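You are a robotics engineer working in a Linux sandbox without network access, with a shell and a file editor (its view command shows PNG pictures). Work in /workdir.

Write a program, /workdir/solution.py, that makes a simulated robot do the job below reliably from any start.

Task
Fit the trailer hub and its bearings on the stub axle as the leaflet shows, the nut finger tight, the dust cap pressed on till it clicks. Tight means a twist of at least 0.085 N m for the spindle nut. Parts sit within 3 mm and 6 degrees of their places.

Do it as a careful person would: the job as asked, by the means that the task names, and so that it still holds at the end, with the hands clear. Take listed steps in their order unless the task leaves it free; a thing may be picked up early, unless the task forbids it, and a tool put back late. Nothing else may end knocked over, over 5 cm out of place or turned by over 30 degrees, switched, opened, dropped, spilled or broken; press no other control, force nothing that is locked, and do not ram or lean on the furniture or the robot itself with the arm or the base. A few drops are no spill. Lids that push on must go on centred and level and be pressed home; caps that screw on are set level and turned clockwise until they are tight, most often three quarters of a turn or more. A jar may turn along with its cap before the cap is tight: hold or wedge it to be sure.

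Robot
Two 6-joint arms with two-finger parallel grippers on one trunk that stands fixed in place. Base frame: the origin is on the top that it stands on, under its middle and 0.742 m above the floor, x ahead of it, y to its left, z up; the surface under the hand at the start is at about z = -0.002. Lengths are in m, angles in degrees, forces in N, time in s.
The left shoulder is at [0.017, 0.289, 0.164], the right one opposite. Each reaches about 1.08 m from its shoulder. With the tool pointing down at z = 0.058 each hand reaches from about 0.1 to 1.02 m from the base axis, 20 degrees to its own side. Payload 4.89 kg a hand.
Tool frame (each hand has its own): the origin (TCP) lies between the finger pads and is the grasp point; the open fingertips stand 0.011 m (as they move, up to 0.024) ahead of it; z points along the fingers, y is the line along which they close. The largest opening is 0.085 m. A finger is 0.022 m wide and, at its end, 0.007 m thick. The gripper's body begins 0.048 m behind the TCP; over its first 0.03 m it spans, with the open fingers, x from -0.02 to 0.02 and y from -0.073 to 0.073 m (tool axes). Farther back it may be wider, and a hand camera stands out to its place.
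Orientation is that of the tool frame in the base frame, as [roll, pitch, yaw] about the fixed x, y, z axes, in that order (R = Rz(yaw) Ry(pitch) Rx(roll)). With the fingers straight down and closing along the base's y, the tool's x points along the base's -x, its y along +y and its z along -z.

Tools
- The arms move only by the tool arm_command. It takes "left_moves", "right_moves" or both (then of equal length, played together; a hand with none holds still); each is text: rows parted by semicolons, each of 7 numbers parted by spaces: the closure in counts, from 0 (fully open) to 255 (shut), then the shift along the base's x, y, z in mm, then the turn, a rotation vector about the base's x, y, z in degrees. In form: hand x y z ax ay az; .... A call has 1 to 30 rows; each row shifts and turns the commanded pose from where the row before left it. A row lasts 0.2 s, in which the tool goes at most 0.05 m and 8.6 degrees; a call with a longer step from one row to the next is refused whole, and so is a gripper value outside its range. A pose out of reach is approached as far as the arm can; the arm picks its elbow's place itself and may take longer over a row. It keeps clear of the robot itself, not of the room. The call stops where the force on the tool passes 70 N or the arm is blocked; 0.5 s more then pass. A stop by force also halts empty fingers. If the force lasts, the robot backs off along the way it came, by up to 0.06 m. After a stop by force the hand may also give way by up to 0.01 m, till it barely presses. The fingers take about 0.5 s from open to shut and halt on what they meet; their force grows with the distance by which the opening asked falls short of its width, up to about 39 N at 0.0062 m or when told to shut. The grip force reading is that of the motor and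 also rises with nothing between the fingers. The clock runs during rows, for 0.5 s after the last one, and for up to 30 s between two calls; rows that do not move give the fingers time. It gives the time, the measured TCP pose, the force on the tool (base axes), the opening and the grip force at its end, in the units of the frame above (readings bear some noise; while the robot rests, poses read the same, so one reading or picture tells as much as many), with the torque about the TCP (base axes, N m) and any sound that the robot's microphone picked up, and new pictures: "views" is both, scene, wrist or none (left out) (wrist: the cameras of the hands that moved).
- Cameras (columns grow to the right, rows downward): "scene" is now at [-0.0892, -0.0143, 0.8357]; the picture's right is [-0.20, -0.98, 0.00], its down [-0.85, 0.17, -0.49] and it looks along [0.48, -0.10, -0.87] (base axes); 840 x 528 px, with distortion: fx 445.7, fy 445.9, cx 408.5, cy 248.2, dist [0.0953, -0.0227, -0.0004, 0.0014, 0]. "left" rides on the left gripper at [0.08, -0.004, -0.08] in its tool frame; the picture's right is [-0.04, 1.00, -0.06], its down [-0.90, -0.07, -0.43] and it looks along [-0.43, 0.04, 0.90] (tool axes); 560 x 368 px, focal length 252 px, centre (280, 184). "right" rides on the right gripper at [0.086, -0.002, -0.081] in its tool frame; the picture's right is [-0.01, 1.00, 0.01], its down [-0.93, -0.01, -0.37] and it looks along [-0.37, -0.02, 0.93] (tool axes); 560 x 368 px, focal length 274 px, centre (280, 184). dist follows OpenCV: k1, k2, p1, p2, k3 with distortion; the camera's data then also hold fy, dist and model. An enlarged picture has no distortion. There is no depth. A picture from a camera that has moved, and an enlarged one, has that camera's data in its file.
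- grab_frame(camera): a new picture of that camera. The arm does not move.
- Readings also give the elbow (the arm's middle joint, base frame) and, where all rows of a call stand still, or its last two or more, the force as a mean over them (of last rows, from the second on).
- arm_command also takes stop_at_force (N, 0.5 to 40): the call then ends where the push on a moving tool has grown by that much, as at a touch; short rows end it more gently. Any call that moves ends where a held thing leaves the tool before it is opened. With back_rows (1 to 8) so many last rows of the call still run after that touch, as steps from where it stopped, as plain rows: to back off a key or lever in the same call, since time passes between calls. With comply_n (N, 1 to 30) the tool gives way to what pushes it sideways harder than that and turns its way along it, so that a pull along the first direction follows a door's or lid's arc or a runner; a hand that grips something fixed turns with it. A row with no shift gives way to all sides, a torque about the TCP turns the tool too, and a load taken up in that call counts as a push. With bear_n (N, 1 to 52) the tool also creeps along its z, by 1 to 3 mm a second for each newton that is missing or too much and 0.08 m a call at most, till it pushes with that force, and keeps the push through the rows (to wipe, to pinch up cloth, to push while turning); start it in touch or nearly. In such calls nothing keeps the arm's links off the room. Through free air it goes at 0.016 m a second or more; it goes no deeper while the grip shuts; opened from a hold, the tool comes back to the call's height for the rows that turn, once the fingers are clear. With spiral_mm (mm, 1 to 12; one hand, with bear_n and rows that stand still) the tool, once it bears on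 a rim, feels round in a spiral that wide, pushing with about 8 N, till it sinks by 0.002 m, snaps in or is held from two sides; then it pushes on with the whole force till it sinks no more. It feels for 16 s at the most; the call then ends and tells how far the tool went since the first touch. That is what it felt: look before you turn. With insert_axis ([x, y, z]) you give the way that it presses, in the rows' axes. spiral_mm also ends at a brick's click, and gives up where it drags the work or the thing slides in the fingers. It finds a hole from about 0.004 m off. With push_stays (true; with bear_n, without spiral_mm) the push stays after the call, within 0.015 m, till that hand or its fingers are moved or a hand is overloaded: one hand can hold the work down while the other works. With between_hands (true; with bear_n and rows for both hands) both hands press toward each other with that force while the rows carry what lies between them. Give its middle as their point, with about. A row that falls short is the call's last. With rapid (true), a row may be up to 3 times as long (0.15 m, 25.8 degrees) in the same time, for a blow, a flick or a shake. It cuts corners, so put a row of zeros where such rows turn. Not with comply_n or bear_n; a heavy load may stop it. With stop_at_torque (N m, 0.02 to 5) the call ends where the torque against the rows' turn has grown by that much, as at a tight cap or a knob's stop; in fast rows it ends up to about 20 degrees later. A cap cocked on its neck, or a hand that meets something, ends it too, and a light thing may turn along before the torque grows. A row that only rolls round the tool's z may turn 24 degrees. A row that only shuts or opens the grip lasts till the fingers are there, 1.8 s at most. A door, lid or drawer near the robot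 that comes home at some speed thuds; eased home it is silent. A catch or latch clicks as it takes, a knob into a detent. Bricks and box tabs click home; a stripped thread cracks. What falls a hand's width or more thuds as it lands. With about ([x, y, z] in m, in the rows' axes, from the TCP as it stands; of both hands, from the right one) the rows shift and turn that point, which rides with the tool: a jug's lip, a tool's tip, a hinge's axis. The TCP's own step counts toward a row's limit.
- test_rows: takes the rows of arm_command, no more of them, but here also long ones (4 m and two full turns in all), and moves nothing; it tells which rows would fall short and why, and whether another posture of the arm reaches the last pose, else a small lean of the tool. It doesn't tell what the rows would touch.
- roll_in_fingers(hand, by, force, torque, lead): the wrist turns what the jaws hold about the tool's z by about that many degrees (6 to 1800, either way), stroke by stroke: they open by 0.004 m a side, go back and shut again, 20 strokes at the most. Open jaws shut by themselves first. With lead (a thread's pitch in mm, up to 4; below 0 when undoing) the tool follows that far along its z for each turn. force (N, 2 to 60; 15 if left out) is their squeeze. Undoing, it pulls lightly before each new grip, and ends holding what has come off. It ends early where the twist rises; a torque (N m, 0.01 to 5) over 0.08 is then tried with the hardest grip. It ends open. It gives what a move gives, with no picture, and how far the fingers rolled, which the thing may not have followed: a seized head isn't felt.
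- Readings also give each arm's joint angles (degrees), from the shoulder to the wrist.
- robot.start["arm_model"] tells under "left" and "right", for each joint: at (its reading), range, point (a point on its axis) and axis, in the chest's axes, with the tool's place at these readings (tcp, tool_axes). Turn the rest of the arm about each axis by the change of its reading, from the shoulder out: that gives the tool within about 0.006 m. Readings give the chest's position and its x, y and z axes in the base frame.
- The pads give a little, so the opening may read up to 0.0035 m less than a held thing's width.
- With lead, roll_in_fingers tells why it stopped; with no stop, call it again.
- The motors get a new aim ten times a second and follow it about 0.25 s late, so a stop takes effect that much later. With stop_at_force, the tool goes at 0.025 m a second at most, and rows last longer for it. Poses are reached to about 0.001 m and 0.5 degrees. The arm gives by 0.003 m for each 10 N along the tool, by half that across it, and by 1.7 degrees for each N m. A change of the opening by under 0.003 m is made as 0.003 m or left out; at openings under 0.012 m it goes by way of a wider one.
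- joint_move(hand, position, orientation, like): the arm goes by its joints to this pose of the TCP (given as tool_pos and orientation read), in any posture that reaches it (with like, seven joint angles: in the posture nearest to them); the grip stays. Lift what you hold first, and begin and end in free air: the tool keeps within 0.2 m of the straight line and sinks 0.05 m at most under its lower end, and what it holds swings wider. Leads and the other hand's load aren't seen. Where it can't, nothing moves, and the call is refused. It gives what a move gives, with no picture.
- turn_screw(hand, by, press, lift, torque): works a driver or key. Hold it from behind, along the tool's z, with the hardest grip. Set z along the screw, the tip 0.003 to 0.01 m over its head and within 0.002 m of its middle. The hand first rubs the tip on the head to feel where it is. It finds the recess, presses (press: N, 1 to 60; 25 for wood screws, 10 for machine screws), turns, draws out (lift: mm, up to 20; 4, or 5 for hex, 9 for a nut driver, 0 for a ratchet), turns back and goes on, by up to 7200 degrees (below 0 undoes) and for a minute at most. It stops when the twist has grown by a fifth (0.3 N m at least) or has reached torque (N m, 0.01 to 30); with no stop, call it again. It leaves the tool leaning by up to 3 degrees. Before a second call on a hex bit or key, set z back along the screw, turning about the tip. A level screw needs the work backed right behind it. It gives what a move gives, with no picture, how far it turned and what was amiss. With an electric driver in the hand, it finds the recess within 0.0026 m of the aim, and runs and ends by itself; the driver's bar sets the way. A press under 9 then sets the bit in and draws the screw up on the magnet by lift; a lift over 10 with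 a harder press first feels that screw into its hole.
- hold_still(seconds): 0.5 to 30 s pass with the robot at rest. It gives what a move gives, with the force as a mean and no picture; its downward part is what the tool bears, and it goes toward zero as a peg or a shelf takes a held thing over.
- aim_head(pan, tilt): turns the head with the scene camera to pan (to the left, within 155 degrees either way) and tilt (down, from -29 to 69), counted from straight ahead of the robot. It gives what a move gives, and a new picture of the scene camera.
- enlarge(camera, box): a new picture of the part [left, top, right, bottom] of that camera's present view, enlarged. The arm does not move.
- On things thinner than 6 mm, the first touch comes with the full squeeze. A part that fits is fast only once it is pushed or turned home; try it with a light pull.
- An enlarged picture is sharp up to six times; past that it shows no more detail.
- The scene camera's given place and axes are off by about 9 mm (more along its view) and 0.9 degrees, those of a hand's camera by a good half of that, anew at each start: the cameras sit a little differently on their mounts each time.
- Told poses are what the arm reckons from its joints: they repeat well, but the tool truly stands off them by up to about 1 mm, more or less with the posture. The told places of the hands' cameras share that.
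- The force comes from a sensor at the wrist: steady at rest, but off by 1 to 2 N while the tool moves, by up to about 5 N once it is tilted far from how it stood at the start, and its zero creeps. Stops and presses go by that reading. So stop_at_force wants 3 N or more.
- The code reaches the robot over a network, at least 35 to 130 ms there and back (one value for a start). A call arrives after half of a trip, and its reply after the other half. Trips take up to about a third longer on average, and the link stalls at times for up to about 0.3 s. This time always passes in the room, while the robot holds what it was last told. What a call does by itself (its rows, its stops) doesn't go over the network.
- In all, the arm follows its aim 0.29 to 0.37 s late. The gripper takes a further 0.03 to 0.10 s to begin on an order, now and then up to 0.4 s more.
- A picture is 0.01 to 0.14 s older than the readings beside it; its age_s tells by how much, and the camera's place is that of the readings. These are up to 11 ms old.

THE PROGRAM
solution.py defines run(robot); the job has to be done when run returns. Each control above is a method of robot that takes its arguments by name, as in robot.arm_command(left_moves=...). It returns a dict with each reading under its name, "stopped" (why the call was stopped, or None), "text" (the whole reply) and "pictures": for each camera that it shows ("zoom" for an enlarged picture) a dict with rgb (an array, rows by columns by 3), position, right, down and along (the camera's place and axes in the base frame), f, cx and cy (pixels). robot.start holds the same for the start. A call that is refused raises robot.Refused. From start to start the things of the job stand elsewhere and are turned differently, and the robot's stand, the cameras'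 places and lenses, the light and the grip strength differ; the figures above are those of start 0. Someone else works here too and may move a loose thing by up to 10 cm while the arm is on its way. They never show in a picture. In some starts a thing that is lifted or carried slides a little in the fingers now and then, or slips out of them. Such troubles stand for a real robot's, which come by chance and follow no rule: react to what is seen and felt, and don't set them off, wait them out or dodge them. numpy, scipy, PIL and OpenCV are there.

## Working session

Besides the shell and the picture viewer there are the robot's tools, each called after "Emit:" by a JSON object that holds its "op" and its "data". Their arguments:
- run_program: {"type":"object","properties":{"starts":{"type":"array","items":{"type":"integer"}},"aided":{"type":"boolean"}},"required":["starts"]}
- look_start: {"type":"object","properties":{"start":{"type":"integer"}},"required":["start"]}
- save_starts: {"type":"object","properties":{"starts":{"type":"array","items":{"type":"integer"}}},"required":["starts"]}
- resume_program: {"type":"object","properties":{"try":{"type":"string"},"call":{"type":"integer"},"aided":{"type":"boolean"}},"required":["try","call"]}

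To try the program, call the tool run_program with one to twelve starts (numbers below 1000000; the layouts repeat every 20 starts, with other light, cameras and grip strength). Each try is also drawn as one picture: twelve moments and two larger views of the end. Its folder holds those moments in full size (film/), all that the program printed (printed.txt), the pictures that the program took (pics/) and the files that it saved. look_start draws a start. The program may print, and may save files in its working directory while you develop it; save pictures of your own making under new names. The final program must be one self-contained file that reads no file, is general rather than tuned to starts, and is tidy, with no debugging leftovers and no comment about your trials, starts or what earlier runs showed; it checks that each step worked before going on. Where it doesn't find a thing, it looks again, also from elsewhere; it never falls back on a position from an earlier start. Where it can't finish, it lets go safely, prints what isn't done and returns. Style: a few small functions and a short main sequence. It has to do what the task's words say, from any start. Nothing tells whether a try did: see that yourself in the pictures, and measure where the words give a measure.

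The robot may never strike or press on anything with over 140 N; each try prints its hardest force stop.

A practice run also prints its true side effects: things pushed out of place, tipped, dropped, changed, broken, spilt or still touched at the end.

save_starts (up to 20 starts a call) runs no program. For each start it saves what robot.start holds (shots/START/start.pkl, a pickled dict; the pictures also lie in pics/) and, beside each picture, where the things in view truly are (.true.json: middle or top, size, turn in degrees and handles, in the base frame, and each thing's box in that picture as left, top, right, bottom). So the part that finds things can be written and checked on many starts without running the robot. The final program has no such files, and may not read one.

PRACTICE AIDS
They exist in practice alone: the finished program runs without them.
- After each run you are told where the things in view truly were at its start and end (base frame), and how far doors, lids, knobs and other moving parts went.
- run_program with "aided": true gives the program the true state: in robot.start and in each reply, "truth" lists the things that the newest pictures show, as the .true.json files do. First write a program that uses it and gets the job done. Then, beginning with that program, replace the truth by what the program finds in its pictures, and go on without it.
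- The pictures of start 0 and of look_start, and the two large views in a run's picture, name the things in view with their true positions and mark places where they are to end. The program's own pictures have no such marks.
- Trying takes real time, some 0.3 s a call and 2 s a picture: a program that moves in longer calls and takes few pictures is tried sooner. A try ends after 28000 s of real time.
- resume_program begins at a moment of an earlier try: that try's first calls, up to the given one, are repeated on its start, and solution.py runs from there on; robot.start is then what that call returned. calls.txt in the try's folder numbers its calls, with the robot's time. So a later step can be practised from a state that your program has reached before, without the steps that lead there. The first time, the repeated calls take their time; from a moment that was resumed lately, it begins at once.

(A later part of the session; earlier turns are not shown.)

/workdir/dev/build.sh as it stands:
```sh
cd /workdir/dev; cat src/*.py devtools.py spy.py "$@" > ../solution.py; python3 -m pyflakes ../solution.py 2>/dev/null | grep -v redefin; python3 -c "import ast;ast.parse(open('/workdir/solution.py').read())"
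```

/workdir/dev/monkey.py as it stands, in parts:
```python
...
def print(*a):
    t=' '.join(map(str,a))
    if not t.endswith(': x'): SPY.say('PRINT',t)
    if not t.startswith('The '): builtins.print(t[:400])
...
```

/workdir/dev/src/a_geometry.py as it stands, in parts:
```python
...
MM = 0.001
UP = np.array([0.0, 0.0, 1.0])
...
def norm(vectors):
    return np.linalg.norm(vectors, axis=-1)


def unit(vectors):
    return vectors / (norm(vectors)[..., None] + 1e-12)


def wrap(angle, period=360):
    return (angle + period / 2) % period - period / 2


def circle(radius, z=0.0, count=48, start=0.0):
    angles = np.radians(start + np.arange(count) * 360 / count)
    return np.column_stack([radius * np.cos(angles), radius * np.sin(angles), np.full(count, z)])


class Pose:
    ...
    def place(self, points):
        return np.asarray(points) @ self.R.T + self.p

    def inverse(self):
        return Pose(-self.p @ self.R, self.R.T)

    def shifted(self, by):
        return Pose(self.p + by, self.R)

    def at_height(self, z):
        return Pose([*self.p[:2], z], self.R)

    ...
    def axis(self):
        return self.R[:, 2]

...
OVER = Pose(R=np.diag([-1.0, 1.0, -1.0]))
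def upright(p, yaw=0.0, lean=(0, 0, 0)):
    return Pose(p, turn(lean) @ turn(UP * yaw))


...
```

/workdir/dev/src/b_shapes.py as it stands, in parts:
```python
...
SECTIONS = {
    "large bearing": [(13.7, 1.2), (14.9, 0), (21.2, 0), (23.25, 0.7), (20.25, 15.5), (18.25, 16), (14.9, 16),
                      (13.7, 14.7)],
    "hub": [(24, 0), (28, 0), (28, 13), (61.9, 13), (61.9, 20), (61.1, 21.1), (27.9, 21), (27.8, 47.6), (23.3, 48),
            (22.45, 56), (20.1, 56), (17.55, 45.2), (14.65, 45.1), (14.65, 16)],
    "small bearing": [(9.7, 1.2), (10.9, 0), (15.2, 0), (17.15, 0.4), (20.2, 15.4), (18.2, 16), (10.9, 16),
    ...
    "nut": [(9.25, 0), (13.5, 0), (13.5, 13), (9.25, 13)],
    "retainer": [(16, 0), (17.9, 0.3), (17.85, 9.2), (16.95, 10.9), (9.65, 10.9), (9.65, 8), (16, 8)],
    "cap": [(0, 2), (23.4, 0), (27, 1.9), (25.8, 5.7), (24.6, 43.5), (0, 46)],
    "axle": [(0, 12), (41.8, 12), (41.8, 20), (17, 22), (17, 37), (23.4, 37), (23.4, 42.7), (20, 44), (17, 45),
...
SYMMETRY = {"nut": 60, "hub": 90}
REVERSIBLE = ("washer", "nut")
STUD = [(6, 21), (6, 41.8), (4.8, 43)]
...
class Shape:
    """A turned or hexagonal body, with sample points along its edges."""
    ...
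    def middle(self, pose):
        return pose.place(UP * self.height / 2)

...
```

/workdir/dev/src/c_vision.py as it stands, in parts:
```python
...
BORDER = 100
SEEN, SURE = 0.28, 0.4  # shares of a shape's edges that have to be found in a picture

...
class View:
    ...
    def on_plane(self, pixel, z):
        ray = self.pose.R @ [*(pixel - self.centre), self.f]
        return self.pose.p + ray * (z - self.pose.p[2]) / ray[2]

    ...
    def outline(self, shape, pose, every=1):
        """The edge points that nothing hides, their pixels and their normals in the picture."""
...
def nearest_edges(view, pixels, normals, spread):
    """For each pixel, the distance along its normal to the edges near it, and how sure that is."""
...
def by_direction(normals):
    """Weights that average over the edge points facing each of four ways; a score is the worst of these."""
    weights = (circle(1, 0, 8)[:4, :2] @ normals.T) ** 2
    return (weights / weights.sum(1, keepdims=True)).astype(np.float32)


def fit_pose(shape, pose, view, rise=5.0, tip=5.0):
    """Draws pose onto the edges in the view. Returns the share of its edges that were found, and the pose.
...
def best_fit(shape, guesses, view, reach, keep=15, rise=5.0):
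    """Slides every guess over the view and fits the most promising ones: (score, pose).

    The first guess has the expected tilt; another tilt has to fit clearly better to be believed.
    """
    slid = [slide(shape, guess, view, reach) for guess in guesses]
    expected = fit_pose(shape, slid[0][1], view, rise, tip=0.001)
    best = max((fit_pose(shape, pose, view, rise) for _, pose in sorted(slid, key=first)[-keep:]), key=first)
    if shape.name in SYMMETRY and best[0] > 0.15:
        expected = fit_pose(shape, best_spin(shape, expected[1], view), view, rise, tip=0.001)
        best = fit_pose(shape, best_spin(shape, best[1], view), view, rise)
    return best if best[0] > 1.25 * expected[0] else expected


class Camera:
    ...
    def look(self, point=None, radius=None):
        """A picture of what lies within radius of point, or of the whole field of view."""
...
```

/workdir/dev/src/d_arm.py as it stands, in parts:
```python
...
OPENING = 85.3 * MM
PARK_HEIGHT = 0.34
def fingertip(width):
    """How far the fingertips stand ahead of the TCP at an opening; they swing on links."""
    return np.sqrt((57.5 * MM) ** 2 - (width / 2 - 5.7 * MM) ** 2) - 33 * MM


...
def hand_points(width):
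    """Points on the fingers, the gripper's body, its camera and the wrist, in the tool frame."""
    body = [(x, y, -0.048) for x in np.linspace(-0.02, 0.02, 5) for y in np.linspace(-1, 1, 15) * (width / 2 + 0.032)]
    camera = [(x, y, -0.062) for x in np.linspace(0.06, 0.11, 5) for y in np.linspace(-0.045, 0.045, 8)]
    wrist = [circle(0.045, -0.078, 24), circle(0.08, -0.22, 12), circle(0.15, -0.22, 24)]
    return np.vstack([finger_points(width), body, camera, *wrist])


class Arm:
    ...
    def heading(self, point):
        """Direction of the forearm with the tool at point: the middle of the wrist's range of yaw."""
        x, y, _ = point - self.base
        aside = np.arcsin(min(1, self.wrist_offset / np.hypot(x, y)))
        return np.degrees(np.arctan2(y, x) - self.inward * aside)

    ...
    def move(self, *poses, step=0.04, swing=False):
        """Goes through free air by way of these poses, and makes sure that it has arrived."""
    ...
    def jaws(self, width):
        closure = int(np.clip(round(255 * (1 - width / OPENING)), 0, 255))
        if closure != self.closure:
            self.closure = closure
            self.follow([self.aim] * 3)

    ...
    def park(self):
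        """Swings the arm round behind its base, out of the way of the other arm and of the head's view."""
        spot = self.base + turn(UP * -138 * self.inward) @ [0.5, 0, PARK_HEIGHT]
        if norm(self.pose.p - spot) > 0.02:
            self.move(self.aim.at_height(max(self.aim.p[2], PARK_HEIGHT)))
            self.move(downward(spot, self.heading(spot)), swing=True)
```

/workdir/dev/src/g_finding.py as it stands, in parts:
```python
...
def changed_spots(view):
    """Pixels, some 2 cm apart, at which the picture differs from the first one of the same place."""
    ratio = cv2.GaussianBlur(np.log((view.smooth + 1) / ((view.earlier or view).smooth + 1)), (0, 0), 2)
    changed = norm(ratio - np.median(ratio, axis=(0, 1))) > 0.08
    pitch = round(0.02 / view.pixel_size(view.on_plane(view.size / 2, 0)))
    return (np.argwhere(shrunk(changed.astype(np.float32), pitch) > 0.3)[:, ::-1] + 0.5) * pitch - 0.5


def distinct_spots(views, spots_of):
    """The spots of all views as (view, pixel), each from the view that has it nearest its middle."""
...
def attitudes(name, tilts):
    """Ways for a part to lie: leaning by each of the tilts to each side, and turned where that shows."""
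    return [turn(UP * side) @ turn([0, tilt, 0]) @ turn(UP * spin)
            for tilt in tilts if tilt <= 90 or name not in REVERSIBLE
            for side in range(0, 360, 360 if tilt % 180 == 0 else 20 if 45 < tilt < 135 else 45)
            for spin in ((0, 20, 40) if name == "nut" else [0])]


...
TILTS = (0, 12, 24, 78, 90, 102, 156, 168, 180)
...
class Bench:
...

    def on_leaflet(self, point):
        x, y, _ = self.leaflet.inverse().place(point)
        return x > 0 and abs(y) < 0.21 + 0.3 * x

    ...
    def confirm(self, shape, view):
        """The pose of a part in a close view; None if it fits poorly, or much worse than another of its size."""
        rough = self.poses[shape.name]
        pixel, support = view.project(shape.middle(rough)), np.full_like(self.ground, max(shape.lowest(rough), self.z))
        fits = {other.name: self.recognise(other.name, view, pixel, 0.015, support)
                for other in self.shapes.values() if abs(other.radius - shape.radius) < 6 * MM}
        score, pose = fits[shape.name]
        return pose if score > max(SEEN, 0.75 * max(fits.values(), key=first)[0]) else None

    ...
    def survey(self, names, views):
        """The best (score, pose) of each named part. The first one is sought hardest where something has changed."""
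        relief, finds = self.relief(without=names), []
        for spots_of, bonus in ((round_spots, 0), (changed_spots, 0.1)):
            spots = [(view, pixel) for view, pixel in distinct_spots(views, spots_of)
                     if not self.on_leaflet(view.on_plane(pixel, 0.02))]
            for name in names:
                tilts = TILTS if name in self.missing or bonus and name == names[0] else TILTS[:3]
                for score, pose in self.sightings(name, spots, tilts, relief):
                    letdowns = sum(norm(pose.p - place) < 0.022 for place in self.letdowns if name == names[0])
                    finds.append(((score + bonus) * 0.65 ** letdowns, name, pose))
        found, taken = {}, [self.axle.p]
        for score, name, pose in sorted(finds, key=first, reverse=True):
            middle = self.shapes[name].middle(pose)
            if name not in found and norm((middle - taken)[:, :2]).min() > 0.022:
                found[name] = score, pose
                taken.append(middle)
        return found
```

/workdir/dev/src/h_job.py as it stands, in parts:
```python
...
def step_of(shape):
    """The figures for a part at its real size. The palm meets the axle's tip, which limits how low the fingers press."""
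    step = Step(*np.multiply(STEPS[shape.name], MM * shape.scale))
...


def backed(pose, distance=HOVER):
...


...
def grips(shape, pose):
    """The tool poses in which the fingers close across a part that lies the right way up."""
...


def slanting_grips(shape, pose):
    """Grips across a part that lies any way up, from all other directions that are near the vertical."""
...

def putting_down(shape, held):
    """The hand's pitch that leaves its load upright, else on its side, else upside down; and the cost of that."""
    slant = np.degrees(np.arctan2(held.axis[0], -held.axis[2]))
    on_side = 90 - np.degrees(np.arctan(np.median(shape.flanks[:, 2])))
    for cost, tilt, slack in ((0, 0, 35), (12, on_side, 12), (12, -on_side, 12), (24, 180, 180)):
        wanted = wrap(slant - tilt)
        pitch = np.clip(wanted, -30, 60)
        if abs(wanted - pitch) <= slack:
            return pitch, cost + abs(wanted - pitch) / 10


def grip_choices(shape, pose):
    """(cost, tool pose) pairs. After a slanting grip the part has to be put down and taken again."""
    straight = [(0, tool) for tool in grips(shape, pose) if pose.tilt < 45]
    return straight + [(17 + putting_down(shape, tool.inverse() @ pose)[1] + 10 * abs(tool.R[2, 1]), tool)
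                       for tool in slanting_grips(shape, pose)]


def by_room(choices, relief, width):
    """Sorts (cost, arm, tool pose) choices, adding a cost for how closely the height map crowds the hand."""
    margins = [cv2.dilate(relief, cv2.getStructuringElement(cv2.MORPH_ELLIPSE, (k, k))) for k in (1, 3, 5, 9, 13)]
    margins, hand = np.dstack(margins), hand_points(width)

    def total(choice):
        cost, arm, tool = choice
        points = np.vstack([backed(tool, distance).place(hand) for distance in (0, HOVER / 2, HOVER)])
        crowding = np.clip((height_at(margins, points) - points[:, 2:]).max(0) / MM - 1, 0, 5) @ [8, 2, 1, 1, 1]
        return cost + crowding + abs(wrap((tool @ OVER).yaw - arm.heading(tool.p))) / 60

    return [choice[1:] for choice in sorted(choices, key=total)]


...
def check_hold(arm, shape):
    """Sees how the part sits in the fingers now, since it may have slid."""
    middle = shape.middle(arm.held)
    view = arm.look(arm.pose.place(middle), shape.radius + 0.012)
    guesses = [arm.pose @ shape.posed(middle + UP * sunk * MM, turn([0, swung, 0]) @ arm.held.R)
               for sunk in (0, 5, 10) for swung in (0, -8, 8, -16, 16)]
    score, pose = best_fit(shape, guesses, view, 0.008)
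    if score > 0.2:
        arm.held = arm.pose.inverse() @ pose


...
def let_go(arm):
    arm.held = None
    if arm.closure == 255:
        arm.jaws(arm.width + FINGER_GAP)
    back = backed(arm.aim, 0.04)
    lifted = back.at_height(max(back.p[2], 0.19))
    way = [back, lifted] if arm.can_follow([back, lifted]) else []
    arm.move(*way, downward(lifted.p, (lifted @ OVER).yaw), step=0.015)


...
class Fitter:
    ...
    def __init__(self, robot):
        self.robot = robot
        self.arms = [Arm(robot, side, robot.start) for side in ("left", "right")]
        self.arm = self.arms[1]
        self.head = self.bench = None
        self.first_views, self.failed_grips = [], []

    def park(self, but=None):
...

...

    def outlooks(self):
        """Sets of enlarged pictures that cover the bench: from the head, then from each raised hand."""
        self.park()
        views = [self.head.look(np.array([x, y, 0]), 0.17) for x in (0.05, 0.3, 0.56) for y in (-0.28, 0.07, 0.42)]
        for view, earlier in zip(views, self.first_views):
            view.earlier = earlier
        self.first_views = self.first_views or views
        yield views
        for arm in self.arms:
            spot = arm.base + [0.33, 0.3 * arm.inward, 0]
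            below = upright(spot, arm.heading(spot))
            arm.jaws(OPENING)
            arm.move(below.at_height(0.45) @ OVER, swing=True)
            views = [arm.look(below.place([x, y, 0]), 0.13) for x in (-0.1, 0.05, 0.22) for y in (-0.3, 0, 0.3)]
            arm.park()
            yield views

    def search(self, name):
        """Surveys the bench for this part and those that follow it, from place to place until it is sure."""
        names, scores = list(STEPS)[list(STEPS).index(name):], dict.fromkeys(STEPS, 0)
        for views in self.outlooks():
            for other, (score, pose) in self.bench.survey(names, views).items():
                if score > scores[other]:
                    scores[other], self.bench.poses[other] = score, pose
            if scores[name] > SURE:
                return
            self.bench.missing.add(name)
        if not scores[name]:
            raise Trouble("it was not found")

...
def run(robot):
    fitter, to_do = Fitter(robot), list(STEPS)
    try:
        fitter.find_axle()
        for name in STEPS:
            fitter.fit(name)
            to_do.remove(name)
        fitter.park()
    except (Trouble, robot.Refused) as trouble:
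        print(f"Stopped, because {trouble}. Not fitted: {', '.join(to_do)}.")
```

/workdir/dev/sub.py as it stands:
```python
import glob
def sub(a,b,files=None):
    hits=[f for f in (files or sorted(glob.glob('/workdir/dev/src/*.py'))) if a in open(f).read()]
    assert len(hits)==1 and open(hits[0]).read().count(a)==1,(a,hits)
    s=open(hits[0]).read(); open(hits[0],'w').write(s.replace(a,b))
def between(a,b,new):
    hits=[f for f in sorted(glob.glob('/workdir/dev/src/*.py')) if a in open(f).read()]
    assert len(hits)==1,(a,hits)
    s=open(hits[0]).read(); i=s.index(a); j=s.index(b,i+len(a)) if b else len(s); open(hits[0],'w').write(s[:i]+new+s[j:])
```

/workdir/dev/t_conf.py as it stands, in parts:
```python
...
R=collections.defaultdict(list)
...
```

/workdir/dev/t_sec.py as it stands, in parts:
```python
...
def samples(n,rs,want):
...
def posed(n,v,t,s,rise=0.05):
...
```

View /workdir/dev/a.png

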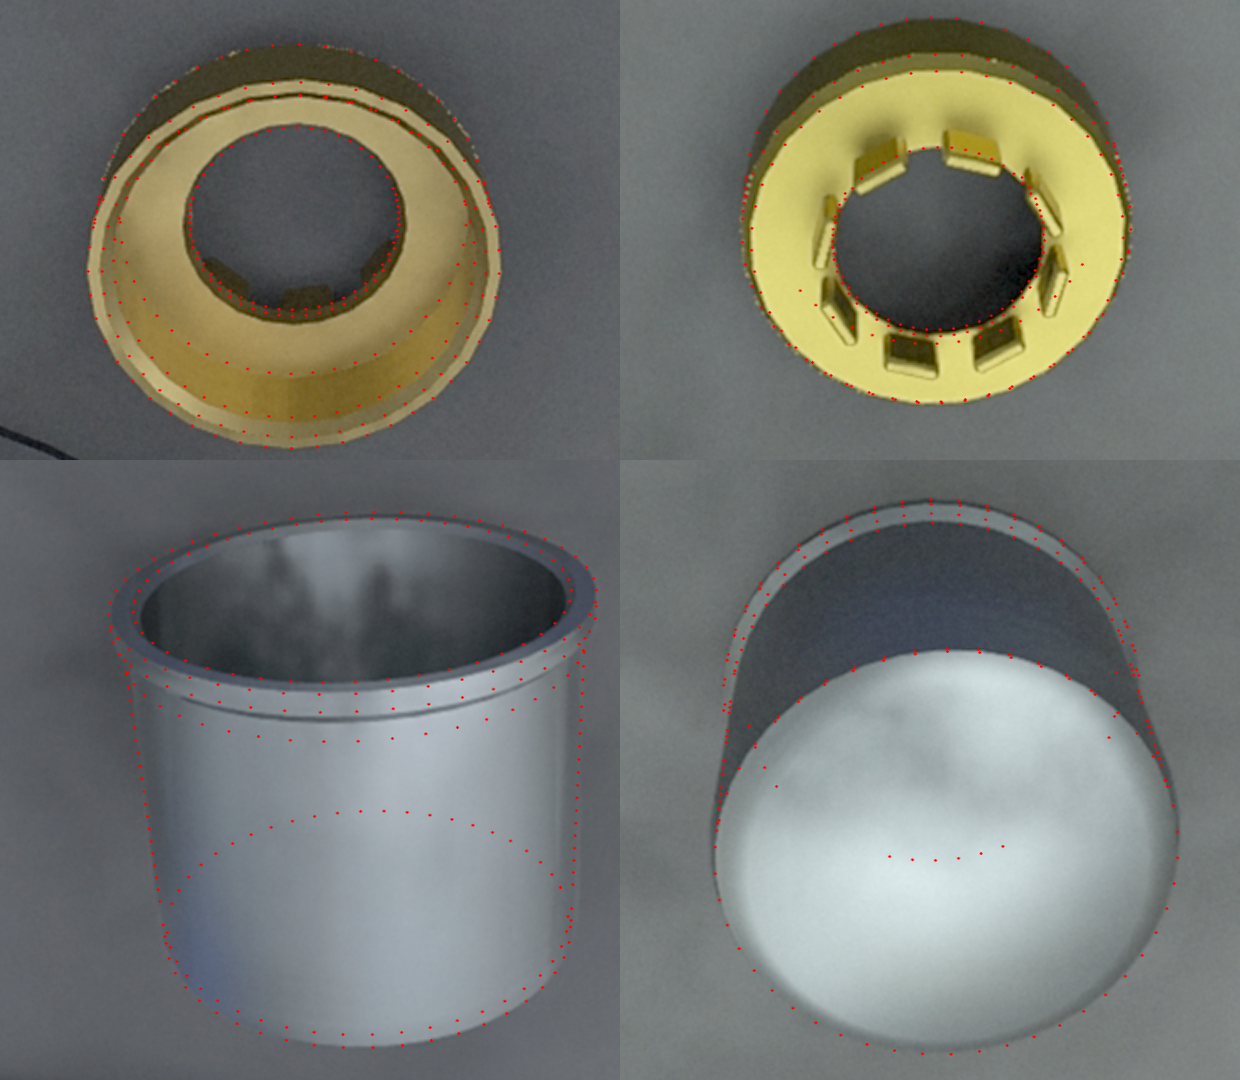

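```bash
cd /workdir/dev && cat > t_a.py <<'E'
from t_sec import *
def optimise(n,make,x,groups):
    SECTIONS[n]=make(x); G=[[(v,t,s,posed(n,v,t,s)[2]) for v,t,s,_ in g] for g in groups]
    def f(x):
        SECTIONS[n]=make(x)
        return [np.mean([fit_pose(Shape(n,s),P,v,0.02,0.05)[0] for v,t,s,P in g]) for g in G]
    x=np.array(x,float); b=f(x); print(n,[len(g) for g in G],b)
    for st in (0.5,0.3,0.2,0.1):
        for i in range(len(x)):
            for sg in (1,-1):
                y=x.copy(); y[i]+=sg*st; r=f(y)
                if sum(r)>sum(b): x,b=y,r; break
    print(np.round(make(x),2).tolist(),b); SECTIONS[n]=make(x)
optimise('cap',lambda x:[(0,2),(x[0],0),(x[1],0),(x[1],x[2]),(x[3],x[6]),(x[4],x[5]),(0,46)],[23.3,26.6,3,24.7,24.7,43,3],[samples('cap',[30],lambda t:t>50),samples('cap',[28],lambda t:t<1)[:4],samples('cap',[28],lambda t:t<1)[4:8]])
U=samples('retainer',[30],lambda t:t>150); R=samples('retainer',[27,28],lambda t:t<30)
optimise('retainer',lambda x:[(x[0],0),(x[1],0),(x[1],x[2]),(x[3],x[4]),(x[5],x[4]),(x[9],x[6]),(x[7],x[6]),(x[7],x[8])],[16.7,17.9,9.2,16.95,10.9,9.65,9.2,15.9,2,9.8],[U[:8],R[:10]])
for v,t,s,nm in U+R:
    sh=Shape('retainer',s); r=[best_fit(sh,[sh.posed(np.array(t['centre']),A) for A in attitudes('retainer',T)],v,0.01) for T in ((0,12,24),(180,168,156))]
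    print(nm,t['tilt'],'%.2f %.2f'%(r[0][0],r[1][0]),end=' | ')
E
python3 t_a.py
```

```text
cap [1, 4, 4] [np.float64(0.23555568819751074), np.float64(0.3159081447327029), np.float64(0.35827321743737817)]
[[0.0, 2.0], [23.8, 0.0], [26.5, 0.0], [26.5, 3.6], [24.9, 4.1], [25.3, 42.9], [0.0, 46.0]] [np.float64(0.2855487333678682), np.float64(0.49997778376557683), np.float64(0.5628719340137287)]
retainer [8, 10] [np.float64(0.5115194994274873), np.float64(0.5260389637330476)]
[[16.9, 0.0], [17.8, 0.0], [17.8, 8.7], [16.95, 10.6], [9.65, 10.6], [10.2, 8.9], [15.9, 8.9], [15.9, 1.2]] [np.float64(0.6748370284115264), np.float64(0.5818478810196297)]
34@502 180 0.49 0.68 | 34@604 180 0.43 0.67 | 35@648 180 0.50 0.67 | 35@698 180 0.53 0.66 | 36@446 180 0.42 0.68 | 36@546 180 0.42 0.71 | 37@459 180 0.40 0.71 | 37@558 180 0.41 0.70 | 37@724 180 0.40 0.69 | 37@772 180 0.42 0.68 | t2@326 0 0.68 0.26 | t8@304 0 0.62 0.25 | 10@278 0 0.63 0.25 | 12@272 0 0.66 0.27 | 13@309 0 0.64 0.26 | 14@262 0 0.60 0.22 | 15@244 19 0.46 0.22 | 16@280 0 0.62 0.24 | 17@246 13 0.45 0.19 | 18@252 0 0.60 0.22 | 19@251 0 0.59 0.25 | 20@277 0 0.54 0.22 | 21@257 0 0.68 0.29 | 22@252 0 0.66 0.23 | 22@277 0 0.62 0.25 | 23@243 0 0.60 0.24 | 24@255 0 0.70 0.24 | 25@266 18 0.62 0.38 | 26@304 17 0.61 0.31 | 28@280 0 0.60 0.25 | 29@277 17 0.47 0.21 | 30@266 0 0.64 0.26 | 31@282 0 0.65 0.24 | 
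```

```bash
cd /workdir/dev && cat > t_a.py <<'E'
from t_sec import *
n='cap'; v,t,s,nm=samples(n,[30],lambda t:t>50)[0]; R=samples(n,[27,28],lambda t:t<1); ims=[]
for sec in ([(0,2),(23.4,0),(26.6,0),(26.6,3.5),(25.1,3.7),(25,42.5),(0,46)],[(0,2),(23.4,0),(26.6,0),(26.6,3.5),(25.1,3.7),(24.7,43),(0,46)],[(0,2),(23.4,0),(26.6,0),(26.6,3.3),(25,3.3),(25,42.9),(0,46)]):
    SECTIONS[n]=sec; sh=Shape(n,s)
    sc,P=best_fit(sh,[sh.posed(np.array(t['centre']),A) for A in attitudes(n,TILTS)],v,0.015); sc2,P2=fit_pose(sh,P,v)
    _,px,nr=v.outline(sh,P2); sure=nearest_edges(v,px,nr,1.3)[1]
    print('%.2f %.2f'%(sc,sc2),(sh.middle(P2)-t['centre'])/MM,P2.tilt,by_direction(nr)@sure)
    im=v.rgb[:,:,::-1].copy(); im=cv2.resize(np.uint8(255*(im/255)**.6),None,fx=1.5,fy=1.5)
    for u,q in zip(px,sure): cv2.circle(im,tuple(np.round((u*1.5+.25)*16).astype(int)),14,(0,255*q,255*(1-q)),-1,cv2.LINE_AA,4)
    ims.append(im[50:520,230:680])
    r=[]
    for w,tt,ss,_ in R:
        sh=Shape(n,ss); sc,P=best_fit(sh,[sh.posed(np.array(tt['centre']),A) for A in attitudes(n,TILTS[:2])],w,0.015); r.append([sc,(sh.middle(P)-tt['centre'])[2]/MM,norm((sh.middle(P)-tt['centre'])[:2])/MM,P.tilt])
    print(np.percentile(r,[0,50,100],axis=0).round(2).T.tolist())
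cv2.imwrite('a.png',np.hstack(ims))
E
python3 t_a.py
```

```text
0.31 0.36 [-0.6609 -0.6166 -4.5633] 91.99900495251015 [0.3876 0.4273 0.4402 0.4057]
[[0.34, 0.48, 0.59], [-0.83, 0.67, 1.46], [0.39, 0.97, 1.94], [0.0, 0.0, 0.0]]
0.30 0.30 [-0.6614  1.4764  0.7869] 91.27321478349269 [0.3233 0.4706 0.5586 0.4396]
[[0.29, 0.45, 0.52], [-1.04, 0.51, 1.89], [0.09, 0.91, 2.02], [0.0, 0.0, 3.82]]
0.29 0.29 [-0.5554  1.3247  0.3589] 91.46246142803686 [0.3128 0.4792 0.5876 0.4407]
[[0.35, 0.49, 0.58], [-1.13, 0.44, 2.32], [0.4, 1.04, 2.58], [0.0, 0.0, 4.43]]
```

View /workdir/dev/a.png

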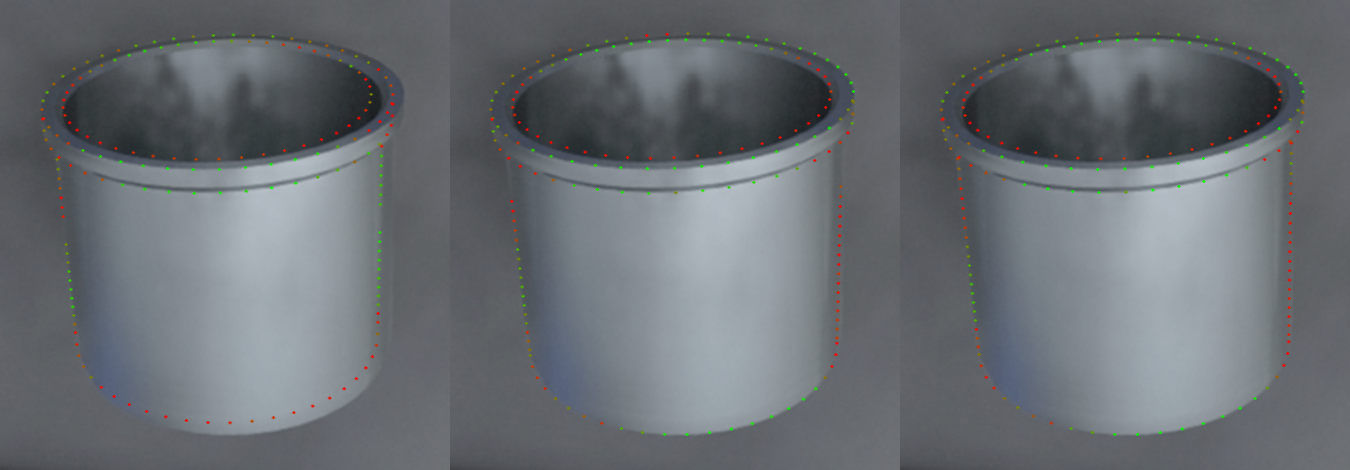

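```bash
cd /workdir/dev && python3 - <<'E'
from sub import *
sub('"cap": [(0, 2), (23.4, 0), (27, 1.9), (25.8, 5.7), (24.6, 43.5), (0, 46)],','"cap": [(0, 2), (23.9, 0), (26.5, 0), (26.5, 3.6), (24.9, 4), (25.25, 42.9), (0, 46)],')
sub('"retainer": [(16, 0), (17.9, 0.3), (17.85, 9.2), (16.95, 10.9), (9.65, 10.9), (9.65, 8), (16, 8)],','"retainer": [(16.9, 0), (17.8, 0), (17.8, 8.7), (16.95, 10.6), (9.65, 10.6), (10.2, 8.9), (15.9, 8.9), (15.9, 1.2)],')
sub('REVERSIBLE = ("washer", "nut")','MOST_TILT = {"hub": 45, "washer": 45, "nut": 90}')
sub('if tilt <= 90 or name not in REVERSIBLE','if tilt <= MOST_TILT.get(name, 180)')
sub('return best if best[0] > 1.25 * expected[0] else expected','margin = 1.25 if best[1].axis @ expected[1].axis > 0 else 1\n    return best if best[0] > margin * expected[0] else expected')
sub('[circle(0.045, -0.078, 24), circle(0.08, -0.22, 12), circle(0.15, -0.22, 24)]','[circle(0.045, -back, 24) for back in np.arange(0.078, 0.2, 0.012)]')
sub('camera, *wrist])','camera, *wrist, circle(0.065, -0.22, 24)])')
sub('''            self.move(self.aim.at_height(max(self.aim.p[2], PARK_HEIGHT)))
''','''            outward = (self.aim.p - self.base) * [1, 1, 0]
            drawn_in = self.aim.shifted(unit(outward) * min(0.65 - norm(outward), 0))
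            self.move(drawn_in.at_height(max(self.aim.p[2], PARK_HEIGHT)))
''')
sub('back = backed(arm.aim, 0.04)','back = backed(arm.aim, np.clip(0.21 - arm.aim.p[2], 0, 0.04))')
sub('''        for spots_of, bonus in ((round_spots, 0), (changed_spots, 0.1)):
            spots = [(view, pixel) for view, pixel in distinct_spots(views, spots_of)
                     if not self.on_leaflet(view.on_plane(pixel, 0.02))]''','''        for spots_of, radius, bonus in ((round_spots, 0.5, 0), (changed_spots, 0.6, 0.1)):
            spots = [(view, pixel) for view, pixel in distinct_spots(views, spots_of)
                     if self.is_work_area(view.on_plane(pixel, 0.02), radius)]''')
sub('''    def on_leaflet(self, point):
        x, y, _ = self.leaflet.inverse().place(point)
        return x > 0 and abs(y) < 0.21 + 0.3 * x''','''    def is_work_area(self, point, radius):
        x, y, _ = self.leaflet.inverse().place(point)
        return norm(point - self.axle.p) < radius and (x < 0 or abs(y) > 0.21 + 0.3 * x)''')
sub('''        return pose if score > max(SEEN, 0.75 * max(fits.values(), key=first)[0]) else None''','''        return pose if score > max(FAINT, 0.75 * max(fits.values(), key=first)[0]) else None''')
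sub('SEEN, SURE = 0.28, 0.4  #','FAINT, SEEN, SURE = 0.22, 0.28, 0.4  #')
sub('''    if score > 0.2:
        arm.held''','''    if score > FAINT:
        arm.held''')
between('def putting_down','def by_room','''def putting_down(shape, held):
    """The hand's pitch that leaves its load upright, else on its side, else upside down; and the cost of that."""
    slant = np.degrees(np.arctan2(held.axis[0], -held.axis[2]))
    on_side = 90 - np.degrees(np.arctan(np.median(shape.flanks[:, 2])))
    lies = ((0, 0, 60, 35), (12, on_side, 75, 20), (12, -on_side, 75, 5), (24, 180, 60, 180))
    for cost, tilt, most_pitch, slack in lies:
        wanted = wrap(slant - tilt)
        pitch = np.clip(wanted, -30, most_pitch)
        if abs(wanted - pitch) <= slack:
            return pitch, cost + abs(wanted - pitch) / 10


def grip_choices(shape, pose):
    """(cost, tool pose) pairs. After a slanting grip the part has to be put down and taken again.

    A taper slips from fingertips that stop far short of its widest ring, so that costs as well.
    """
    choices = [(0, tool) for tool in grips(shape, pose) if pose.tilt < 45]
    widest = UP * shape.points[norm(shape.points[:, :2]).argmax()]
    for tool in slanting_grips(shape, pose):
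        held = tool.inverse() @ pose
        short = max(held.place(widest)[2] - fingertip(step_of(shape).grip), 0)
        choices.append((17 + putting_down(shape, held)[1] + short / MM + 10 * abs(tool.R[2, 1]), tool))
    return choices


''')
between('    def outlooks(self)','    def search','''    def head_views(self):
        self.park()
        return [self.head.look(np.array([x, y, 0]), 0.17) for x in (0.05, 0.3, 0.56) for y in (-0.28, 0.07, 0.42)]

    def outlooks(self):
        """Sets of enlarged pictures that cover the bench: from the head, then from each raised hand."""
        views = self.head_views()
        for view, earlier in zip(views, self.earlier_views):
            view.earlier = earlier
        self.earlier_views = self.earlier_views or views
        yield views
        for yaw in (0, 120):
            for arm in self.arms:
                spot = arm.base + [0.33, 0.3 * arm.inward, 0]
                below = upright(spot, arm.heading(spot) + yaw * arm.inward)
                arm.jaws(OPENING)
                arm.move(below.at_height(0.45) @ OVER, swing=True)
                views = [arm.look(below.place([x, y, 0]), 0.13) for x in (-0.08, 0.1, 0.32) for y in (-0.3, 0, 0.3)]
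                arm.park()
                yield views

''')
sub('self.first_views, self.failed_grips','self.earlier_views, self.failed_grips')
sub('differs from the first one of the same place','differs from an earlier one of the same place')
sub('''            to_do.remove(name)
''','''            to_do.remove(name)
            if name == "hub":
                fitter.earlier_views = fitter.head_views()
''')
E
sed -i 's/^SEED=.*/SEED=1/' monkey.py; sh build.sh monkey.py;  OMP_NUM_THREADS=1 python3 t_conf.py own 27 28
```

```text
cap    min 0.36 med 0.45 | this model on others:  
large  min 0.66 med 0.75 | this model on others:  
retai  min 0.45 med 0.62 | this model on others:  
small  min 0.67 med 0.76 | this model on others:  
nut    min 0.45 med 0.58 | this model on others:  
washe  min 0.54 med 0.68 | this model on others:  
hub    min 0.37 med 0.48 | this model on others:  
```

Emit:
{"op": "run_program", "data": {"starts": [32,33,34,35,36,37,39,40], "aided": true}}

```text
start 32: the program ran to its end; ended at 1956 s after 997 calls; force stops 1, the hardest at 76 N; side effects: none; picture: runs/031_start32/film.png
truly, at the start (base frame, m): large taper bearing middle [0.361, -0.091, 0.007], turned 43.0 degrees; trailer hub middle [0.358, 0.224, 0.02], turned -105.0 degrees; small taper bearing middle [0.188, -0.02, -0.001], turned 134.0 degrees; thrust washer middle [0.302, -0.087, 0.011], turned -94.0 degrees; nut retainer middle [0.377, -0.203, 0.007], turned 91.0 degrees; spindle nut middle [0.201, 0.089, -0.002], turned 153.0 degrees; dust cap middle [0.476, 0.011, 0.015], turned -136.0 degrees; leaflet middle [0.702, 0.108, 0.114], turned -83.0 degrees
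truly, at the end (base frame, m): trailer hub middle [0.355, 0.089, 0.068], turned -4.0 degrees; small taper bearing middle [0.354, 0.09, 0.094], turned 146.0 degrees; thrust washer middle [0.354, 0.089, 0.104], turned -18.0 degrees; nut retainer middle [0.355, 0.089, 0.119], turned 173.0 degrees; dust cap middle [0.503, -0.174, 0.018], turned -60.0 degrees
Stopped, because the cap could not be fitted. Not fitted: cap.

start 33: the program ran to its end; ended at 1970 s after 796 calls; force stops 0; side effects: none; picture: runs/031_start33/film.png
truly, at the start (base frame, m): large taper bearing middle [0.413, -0.041, 0.015], turned -42.0 degrees; trailer hub middle [0.25, 0.27, 0.027], turned -9.0 degrees; small taper bearing middle [0.527, -0.205, 0.007], turned -72.0 degrees; thrust washer middle [0.394, -0.117, 0.009], turned -95.0 degrees; nut retainer middle [0.566, -0.115, 0.007], turned 9.0 degrees; spindle nut middle [0.526, 0.009, 0.006], turned 87.0 degrees; dust cap middle [0.456, 0.29, 0.022], turned -151.0 degrees; leaflet middle [0.72, 0.038, 0.141], turned -90.0 degrees
truly, at the end (base frame, m): trailer hub middle [0.364, 0.11, 0.073], turned -173.0 degrees; small taper bearing middle [0.365, 0.11, 0.097], turned -147.0 degrees; thrust washer middle [0.364, 0.111, 0.107], turned 95.0 degrees; nut retainer middle [0.365, 0.11, 0.121], turned -28.0 degrees; spindle nut middle [0.365, 0.11, 0.116], turned -53.0 degrees; dust cap middle [0.131, 0.016, 0.022], turned -4.0 degrees; leaflet middle [0.723, 0.039, 0.141], turned -89.0 degrees
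Stopped, because the cap could not be fitted. Not fitted: cap.

start 34: the program ran to its end; ended at 1371 s after 600 calls; force stops 7, the hardest at 250 N; side effects: none; picture: runs/031_start34/film.png
truly, at the start (base frame, m): large taper bearing middle [0.447, -0.123, 0.015], turned 8.0 degrees; trailer hub middle [0.51, 0.014, 0.027], turned -151.0 degrees; small taper bearing middle [0.256, -0.048, 0.007], turned 155.0 degrees; thrust washer middle [0.364, -0.165, 0.009], turned -98.0 degrees; nut retainer middle [0.165, -0.051, 0.007], turned -9.0 degrees; spindle nut middle [0.178, -0.201, 0.005], turned -91.0 degrees; dust cap middle [0.486, 0.153, 0.023], turned 55.0 degrees; leaflet middle [0.715, -0.024, 0.131], turned -88.0 degrees
truly, at the end (base frame, m): large taper bearing middle [0.37, 0.044, 0.053], turned 47.0 degrees; trailer hub middle [0.37, 0.044, 0.075], turned -92.0 degrees; nut retainer middle [0.202, 0.015, 0.007], turned 54.0 degrees; dust cap middle [0.486, 0.153, 0.023], turned 55.0 degrees
Stopped, because the retainer could not be fitted. Not fitted: retainer, cap.

start 35: the program ran to its end; ended at 1737 s after 755 calls; force stops 0; side effects: none; picture: runs/031_start35/film.png
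truly, at the start (base frame, m): large taper bearing middle [0.138, 0.095, 0.006], turned 147.0 degrees; trailer hub middle [0.303, 0.389, 0.025], turned 61.0 degrees; small taper bearing middle [0.273, -0.115, 0.014], turned 83.0 degrees; thrust washer middle [0.317, -0.044, 0.008], turned -120.0 degrees; nut retainer middle [0.287, 0.02, 0.011], turned -10.0 degrees; spindle nut middle [0.109, -0.089, 0.005], turned -49.0 degrees; dust cap middle [0.249, 0.261, 0.02], turned -49.0 degrees; leaflet middle [0.595, 0.127, 0.124], turned -99.0 degrees; axle seal box middle [0.637, 0.578, 0.017], turned -32.0 degrees
truly, at the end (base frame, m): trailer hub middle [0.269, 0.144, 0.069], turned 5.0 degrees; small taper bearing middle [0.269, 0.143, 0.093], turned 144.0 degrees; thrust washer middle [0.27, 0.143, 0.103], turned -33.0 degrees; nut retainer middle [0.27, 0.144, 0.117], turned 49.0 degrees; dust cap middle [0.269, 0.144, 0.111], turned -48.0 degrees

start 36: the program ran to its end; ended at 1779 s after 763 calls; force stops 0; side effects: none; picture: runs/031_start36/film.png
truly, at the start (base frame, m): large taper bearing middle [0.355, -0.271, 0.009], turned -101.0 degrees; trailer hub middle [0.478, 0.034, 0.021], turned 9.0 degrees; small taper bearing middle [0.45, -0.201, 0.006], turned -159.0 degrees; thrust washer middle [0.343, -0.119, 0.003], turned -84.0 degrees; nut retainer middle [0.128, -0.107, 0.001], turned -133.0 degrees; spindle nut middle [0.205, -0.008, -0.001], turned 74.0 degrees; dust cap middle [0.504, 0.316, 0.016], turned -2.0 degrees; leaflet middle [0.709, 0.057, 0.131], turned -86.0 degrees
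truly, at the end (base frame, m): trailer hub middle [0.345, 0.054, 0.067], turned 92.0 degrees; small taper bearing middle [0.345, 0.054, 0.092], turned -126.0 degrees; thrust washer middle [0.345, 0.055, 0.101], turned 145.0 degrees; nut retainer middle [0.345, 0.054, 0.116], turned -141.0 degrees; dust cap middle [0.345, 0.054, 0.11], turned 93.0 degrees

start 37: the program ran to its end; ended at 1698 s after 889 calls; force stops 0; side effects: none; picture: runs/031_start37/film.png
truly, at the start (base frame, m): large taper bearing middle [0.111, 0.125, 0.008], turned 151.0 degrees; trailer hub middle [0.441, 0.499, 0.029], turned 17.0 degrees; small taper bearing middle [0.197, 0.083, 0.008], turned -108.0 degrees; thrust washer middle [0.296, 0.031, 0.02], turned -84.0 degrees; nut retainer middle [0.265, -0.144, 0.012], turned -107.0 degrees; spindle nut middle [0.382, 0.022, 0.015], turned -120.0 degrees; dust cap middle [0.194, 0.24, 0.024], turned -152.0 degrees; leaflet middle [0.612, 0.198, 0.13], turned -79.0 degrees
truly, at the end (base frame, m): trailer hub middle [0.317, 0.214, 0.079], turned 6.0 degrees; small taper bearing middle [0.317, 0.214, 0.106], turned -118.0 degrees; thrust washer middle [0.317, 0.214, 0.116], turned 176.0 degrees; nut retainer middle [0.317, 0.215, 0.132], turned -74.0 degrees; dust cap middle [0.103, 0.096, 0.027], turned -58.0 degrees
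Stopped, because the cap could not be fitted. Not fitted: cap.

start 39: the program ran to its end; ended at 1553 s after 791 calls; force stops 0; side effects: none; picture: runs/031_start39/film.png
truly, at the start (base frame, m): large taper bearing middle [0.354, -0.147, 0.005], turned 83.0 degrees; trailer hub middle [0.357, 0.146, 0.024], turned 72.0 degrees; small taper bearing middle [0.257, -0.069, 0.005], turned -77.0 degrees; thrust washer middle [0.394, -0.267, 0.007], turned -101.0 degrees; nut retainer middle [0.504, -0.226, 0.005], turned 112.0 degrees; spindle nut middle [0.514, -0.158, 0.003], turned 145.0 degrees; dust cap middle [0.569, -0.065, 0.019], turned 92.0 degrees; leaflet middle [0.734, 0.0, 0.13], turned -97.0 degrees
truly, at the end (base frame, m): 
Stopped, because the nut could not be fitted. Not fitted: nut, retainer, cap.

start 40: the program ran to its end; ended at 1571 s after 653 calls; force stops 0; side effects: none; picture: runs/031_start40/film.png
truly, at the start (base frame, m): large taper bearing middle [0.484, 0.091, 0.006], turned 43.0 degrees; trailer hub middle [0.371, 0.231, 0.026], turned 8.0 degrees; small taper bearing middle [0.494, 0.001, 0.006], turned 172.0 degrees; thrust washer middle [0.282, -0.139, 0.018], turned -96.0 degrees; nut retainer middle [0.208, -0.33, 0.006], turned 77.0 degrees; spindle nut middle [0.508, -0.245, 0.004], turned -145.0 degrees; dust cap middle [0.515, 0.174, 0.021], turned 87.0 degrees; leaflet middle [0.677, -0.012, 0.137], turned -96.0 degrees
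truly, at the end (base frame, m): large taper bearing middle [0.339, 0.036, 0.051], turned 97.0 degrees; trailer hub middle [0.339, 0.036, 0.072], turned -6.0 degrees; small taper bearing middle [0.339, 0.036, 0.098], turned 83.0 degrees; thrust washer middle [0.338, 0.036, 0.108], turned 38.0 degrees; nut retainer middle [0.338, 0.036, 0.122], turned 90.0 degrees; spindle nut middle [0.339, 0.036, 0.116], turned -70.0 degrees; dust cap middle [0.339, 0.036, 0.116], turned 87.0 degrees
```

```bash
cd /workdir/dev && python3 st.py 31 | grep -v 'r[0-9]*:$' | cut -c1-600
```

```text
32:
  @237 small [0.238, 0.009, 0.125] 28 r142: put@262 inspect@305 notthere([0.2, 0.198, -0.001], 0);
  @372 washer [0.179, -0.148, -0.007] 0 r295: pick@399 the force on the tool passed its limit at 76 N (the readings([0.179, -0.147, -0.007], 0);
  @531 retainer [0.377, -0.203, 0.007] 0 r293: pick@555 noclose([0.377, -0.203, 0.007], 0); put@582 put@599
  @645 cap [0.503, -0.174, 0.018] 91 r302: inspect@666 notthere([0.503, -0.174, 0.018], 91); inspect@687 notthere; inspect@706 notthere; inspect@742 notthere; inspect@778 REACH; inspect@797 notthere; inspect@907 outofreach; inspect@941 notthere; inspect@994 notthere; fit@996 the cap could not be fitted;
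  END lar 1/1/0 hub 0/0/0 sma 1/0/0 was 1/-0/0 nut 1/-1/180 ret 0/-0/0 cap 302/-95/91 yaw 0.0
33:
  @102 large [0.258, 0.07, 0.02] 103 r114: put@129
  @179 hub [0.3, 0.246, 0.027] 0 r151: put@277
  @332 washer [0.373, 0.014, 0.001] 180 r96: inspect@376 notthere([0.588, 0.066, 0.006], 0);
  @409 nut [0.488, 0.077, 0.085] 33 r127: put@433
  @582 cap [0.035, 0.237, 0.025] 91 r354: inspect@604 notthere([0.035, 0.237, 0.025], 91); inspect@626 notthere; inspect@648 notthere; inspect@669 notthere; inspect@691 notthere; inspect@712 notthere; put@740 set_down@749 the held thing left the tool([0.131, 0.016, 0.022], 0); inspect@772 notthere; inspect@792 notthere; fit@795 the cap could not be fitted;
  END lar 1/-0/0 hub 1/1/0 sma 0/-0/0 was 2/0/180 nut 0/0/180 ret 0/0/0 cap 252/-93/0 yaw 0.5
34:
  @102 large [0.462, -0.058, 0.007] 180 r137: put@127 put@143
  @479 retainer [0.135, 0.156, 0.007] 180 r261: put@530 set_down@534 the held thing left the tool([0.133, 0.134, 0.007], 180); put@575 set_down@583 the force on the tool passed its limit at 73 N (the readings([0.202, 0.015, 0.007], 180); free_hand@585 the force on the tool passed its limit at 97 N (the readings; free_hand@587 the force on the tool passed its limit at 102 N (the reading; free_hand@589 the force on the tool passed its limit at 102 N (the reading; free_hand@591 the force on the tool passed its limit at 103 N (the reading; free_hand@593 the force on the tool passed its limit at 10
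  END lar 1/0/0 hub 1/0/0 sma 1/1/0 was 0/1/180 nut 1/0/0 ret 170/-118/180 cap 160/-96/0 yaw 0.0
35:
  @108 large [0.169, 0.098, 0.12] 53 r111: pick@133 noclose([0.111, 0.109, 0.006], 180); put@160 put@191
  @563 retainer [0.178, 0.035, 0.006] 180 r142: put@588 inspect@600 notthere([0.127, -0.084, 0.006], 180); put@624 put@640
  @685 cap [0.139, 0.273, 0.02] 0 r183: inspect@705 notthere([0.139, 0.273, 0.02], 0);
  END lar 1/0/0 hub 1/-1/0 sma 1/-0/0 was 1/0/0 nut 1/-1/0 ret 0/0/0 cap 1/0/0 yaw 0.1
36:
  @102 large [0.351, -0.135, 0.012] 8 r189: inspect@180 notthere([0.527, -0.043, 0.021], 0);
  @252 small [0.473, -0.236, 0.011] 77 r317: put@276
  @402 nut [0.241, 0.034, 0.006] 90 r105: put@427
  @556 cap [0.33, 0.255, 0.016] 180 r202: put@595 set_down@599 the held thing left the tool([0.16, 0.061, 0.016], 180); thread_on@652 it does not slide onto the axle([0.348, 0.051, 0.149], 180); put@652 put@674 put@689 thread_on@707 the held thing left the tool([0.218, 0.031, 0.016], 0);
  END lar 1/0/0 hub 1/1/0 sma 1/1/0 was 1/-0/180 nut 1/1/0 ret 1/1/0 cap 1/1/0 yaw -0.3
37:
  @484 cap [0.047, 0.08, 0.024] 0 r301: inspect@505 notthere([0.047, 0.08, 0.024], 0); inspect@525 notthere; inspect@547 notthere; inspect@582 notthere; inspect@693 outofreach; inspect@724 REACH; inspect@777 notthere; inspect@817 notthere; put@870 set_down@884 the held thing left the tool([0.171, -0.001, 0.027], 91); fit@888 the cap could not be fitted([0.103, 0.096, 0.027], 91);
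  END lar 1/1/0 hub 1/0/0 sma 1/1/0 was 1/-0/0 nut 0/0/0 ret 1/1/0 cap 244/-98/91 yaw -0.0
39:
  @100 large [0.383, -0.14, 0.01] 161 r91: put@124 put@141 inspect@185 notthere([0.379, 0.164, 0.024], 0);
  @355 washer [0.253, -0.31, -0.001] 180 r287: pick@453 noclose([0.461, -0.115, 0.11], 46); inspect@487 REACH; pick@513 met; inspect@534 notthere; inspect@649 outofreach; inspect@665 notthere; pick@689 noclose; inspect@728 notthere; pick@786 noclose; fit@790 the nut could not be fitted;
  END lar 1/1/0 hub 1/1/0 sma 1/1/0 was 1/0/180 nut 109/-0/46 ret 219/-111/0 cap 196/-90/0 yaw -0.1
40:
  @104 large [0.438, 0.02, 0.006] 180 r101: put@129 put@146
  @199 hub [0.371, 0.2, 0.026] 0 r167: thread_on@228 the held thing left the tool([0.371, 0.159, 0.027], 3);
  @575 cap [0.336, 0.171, 0.021] 180 r135: put@601 put@616
  END lar 1/1/0 hub 1/-0/0 sma 1/1/0 was 1/1/180 nut 1/-0/0 ret 1/1/0 cap 1/1/0 yaw -0.4
```

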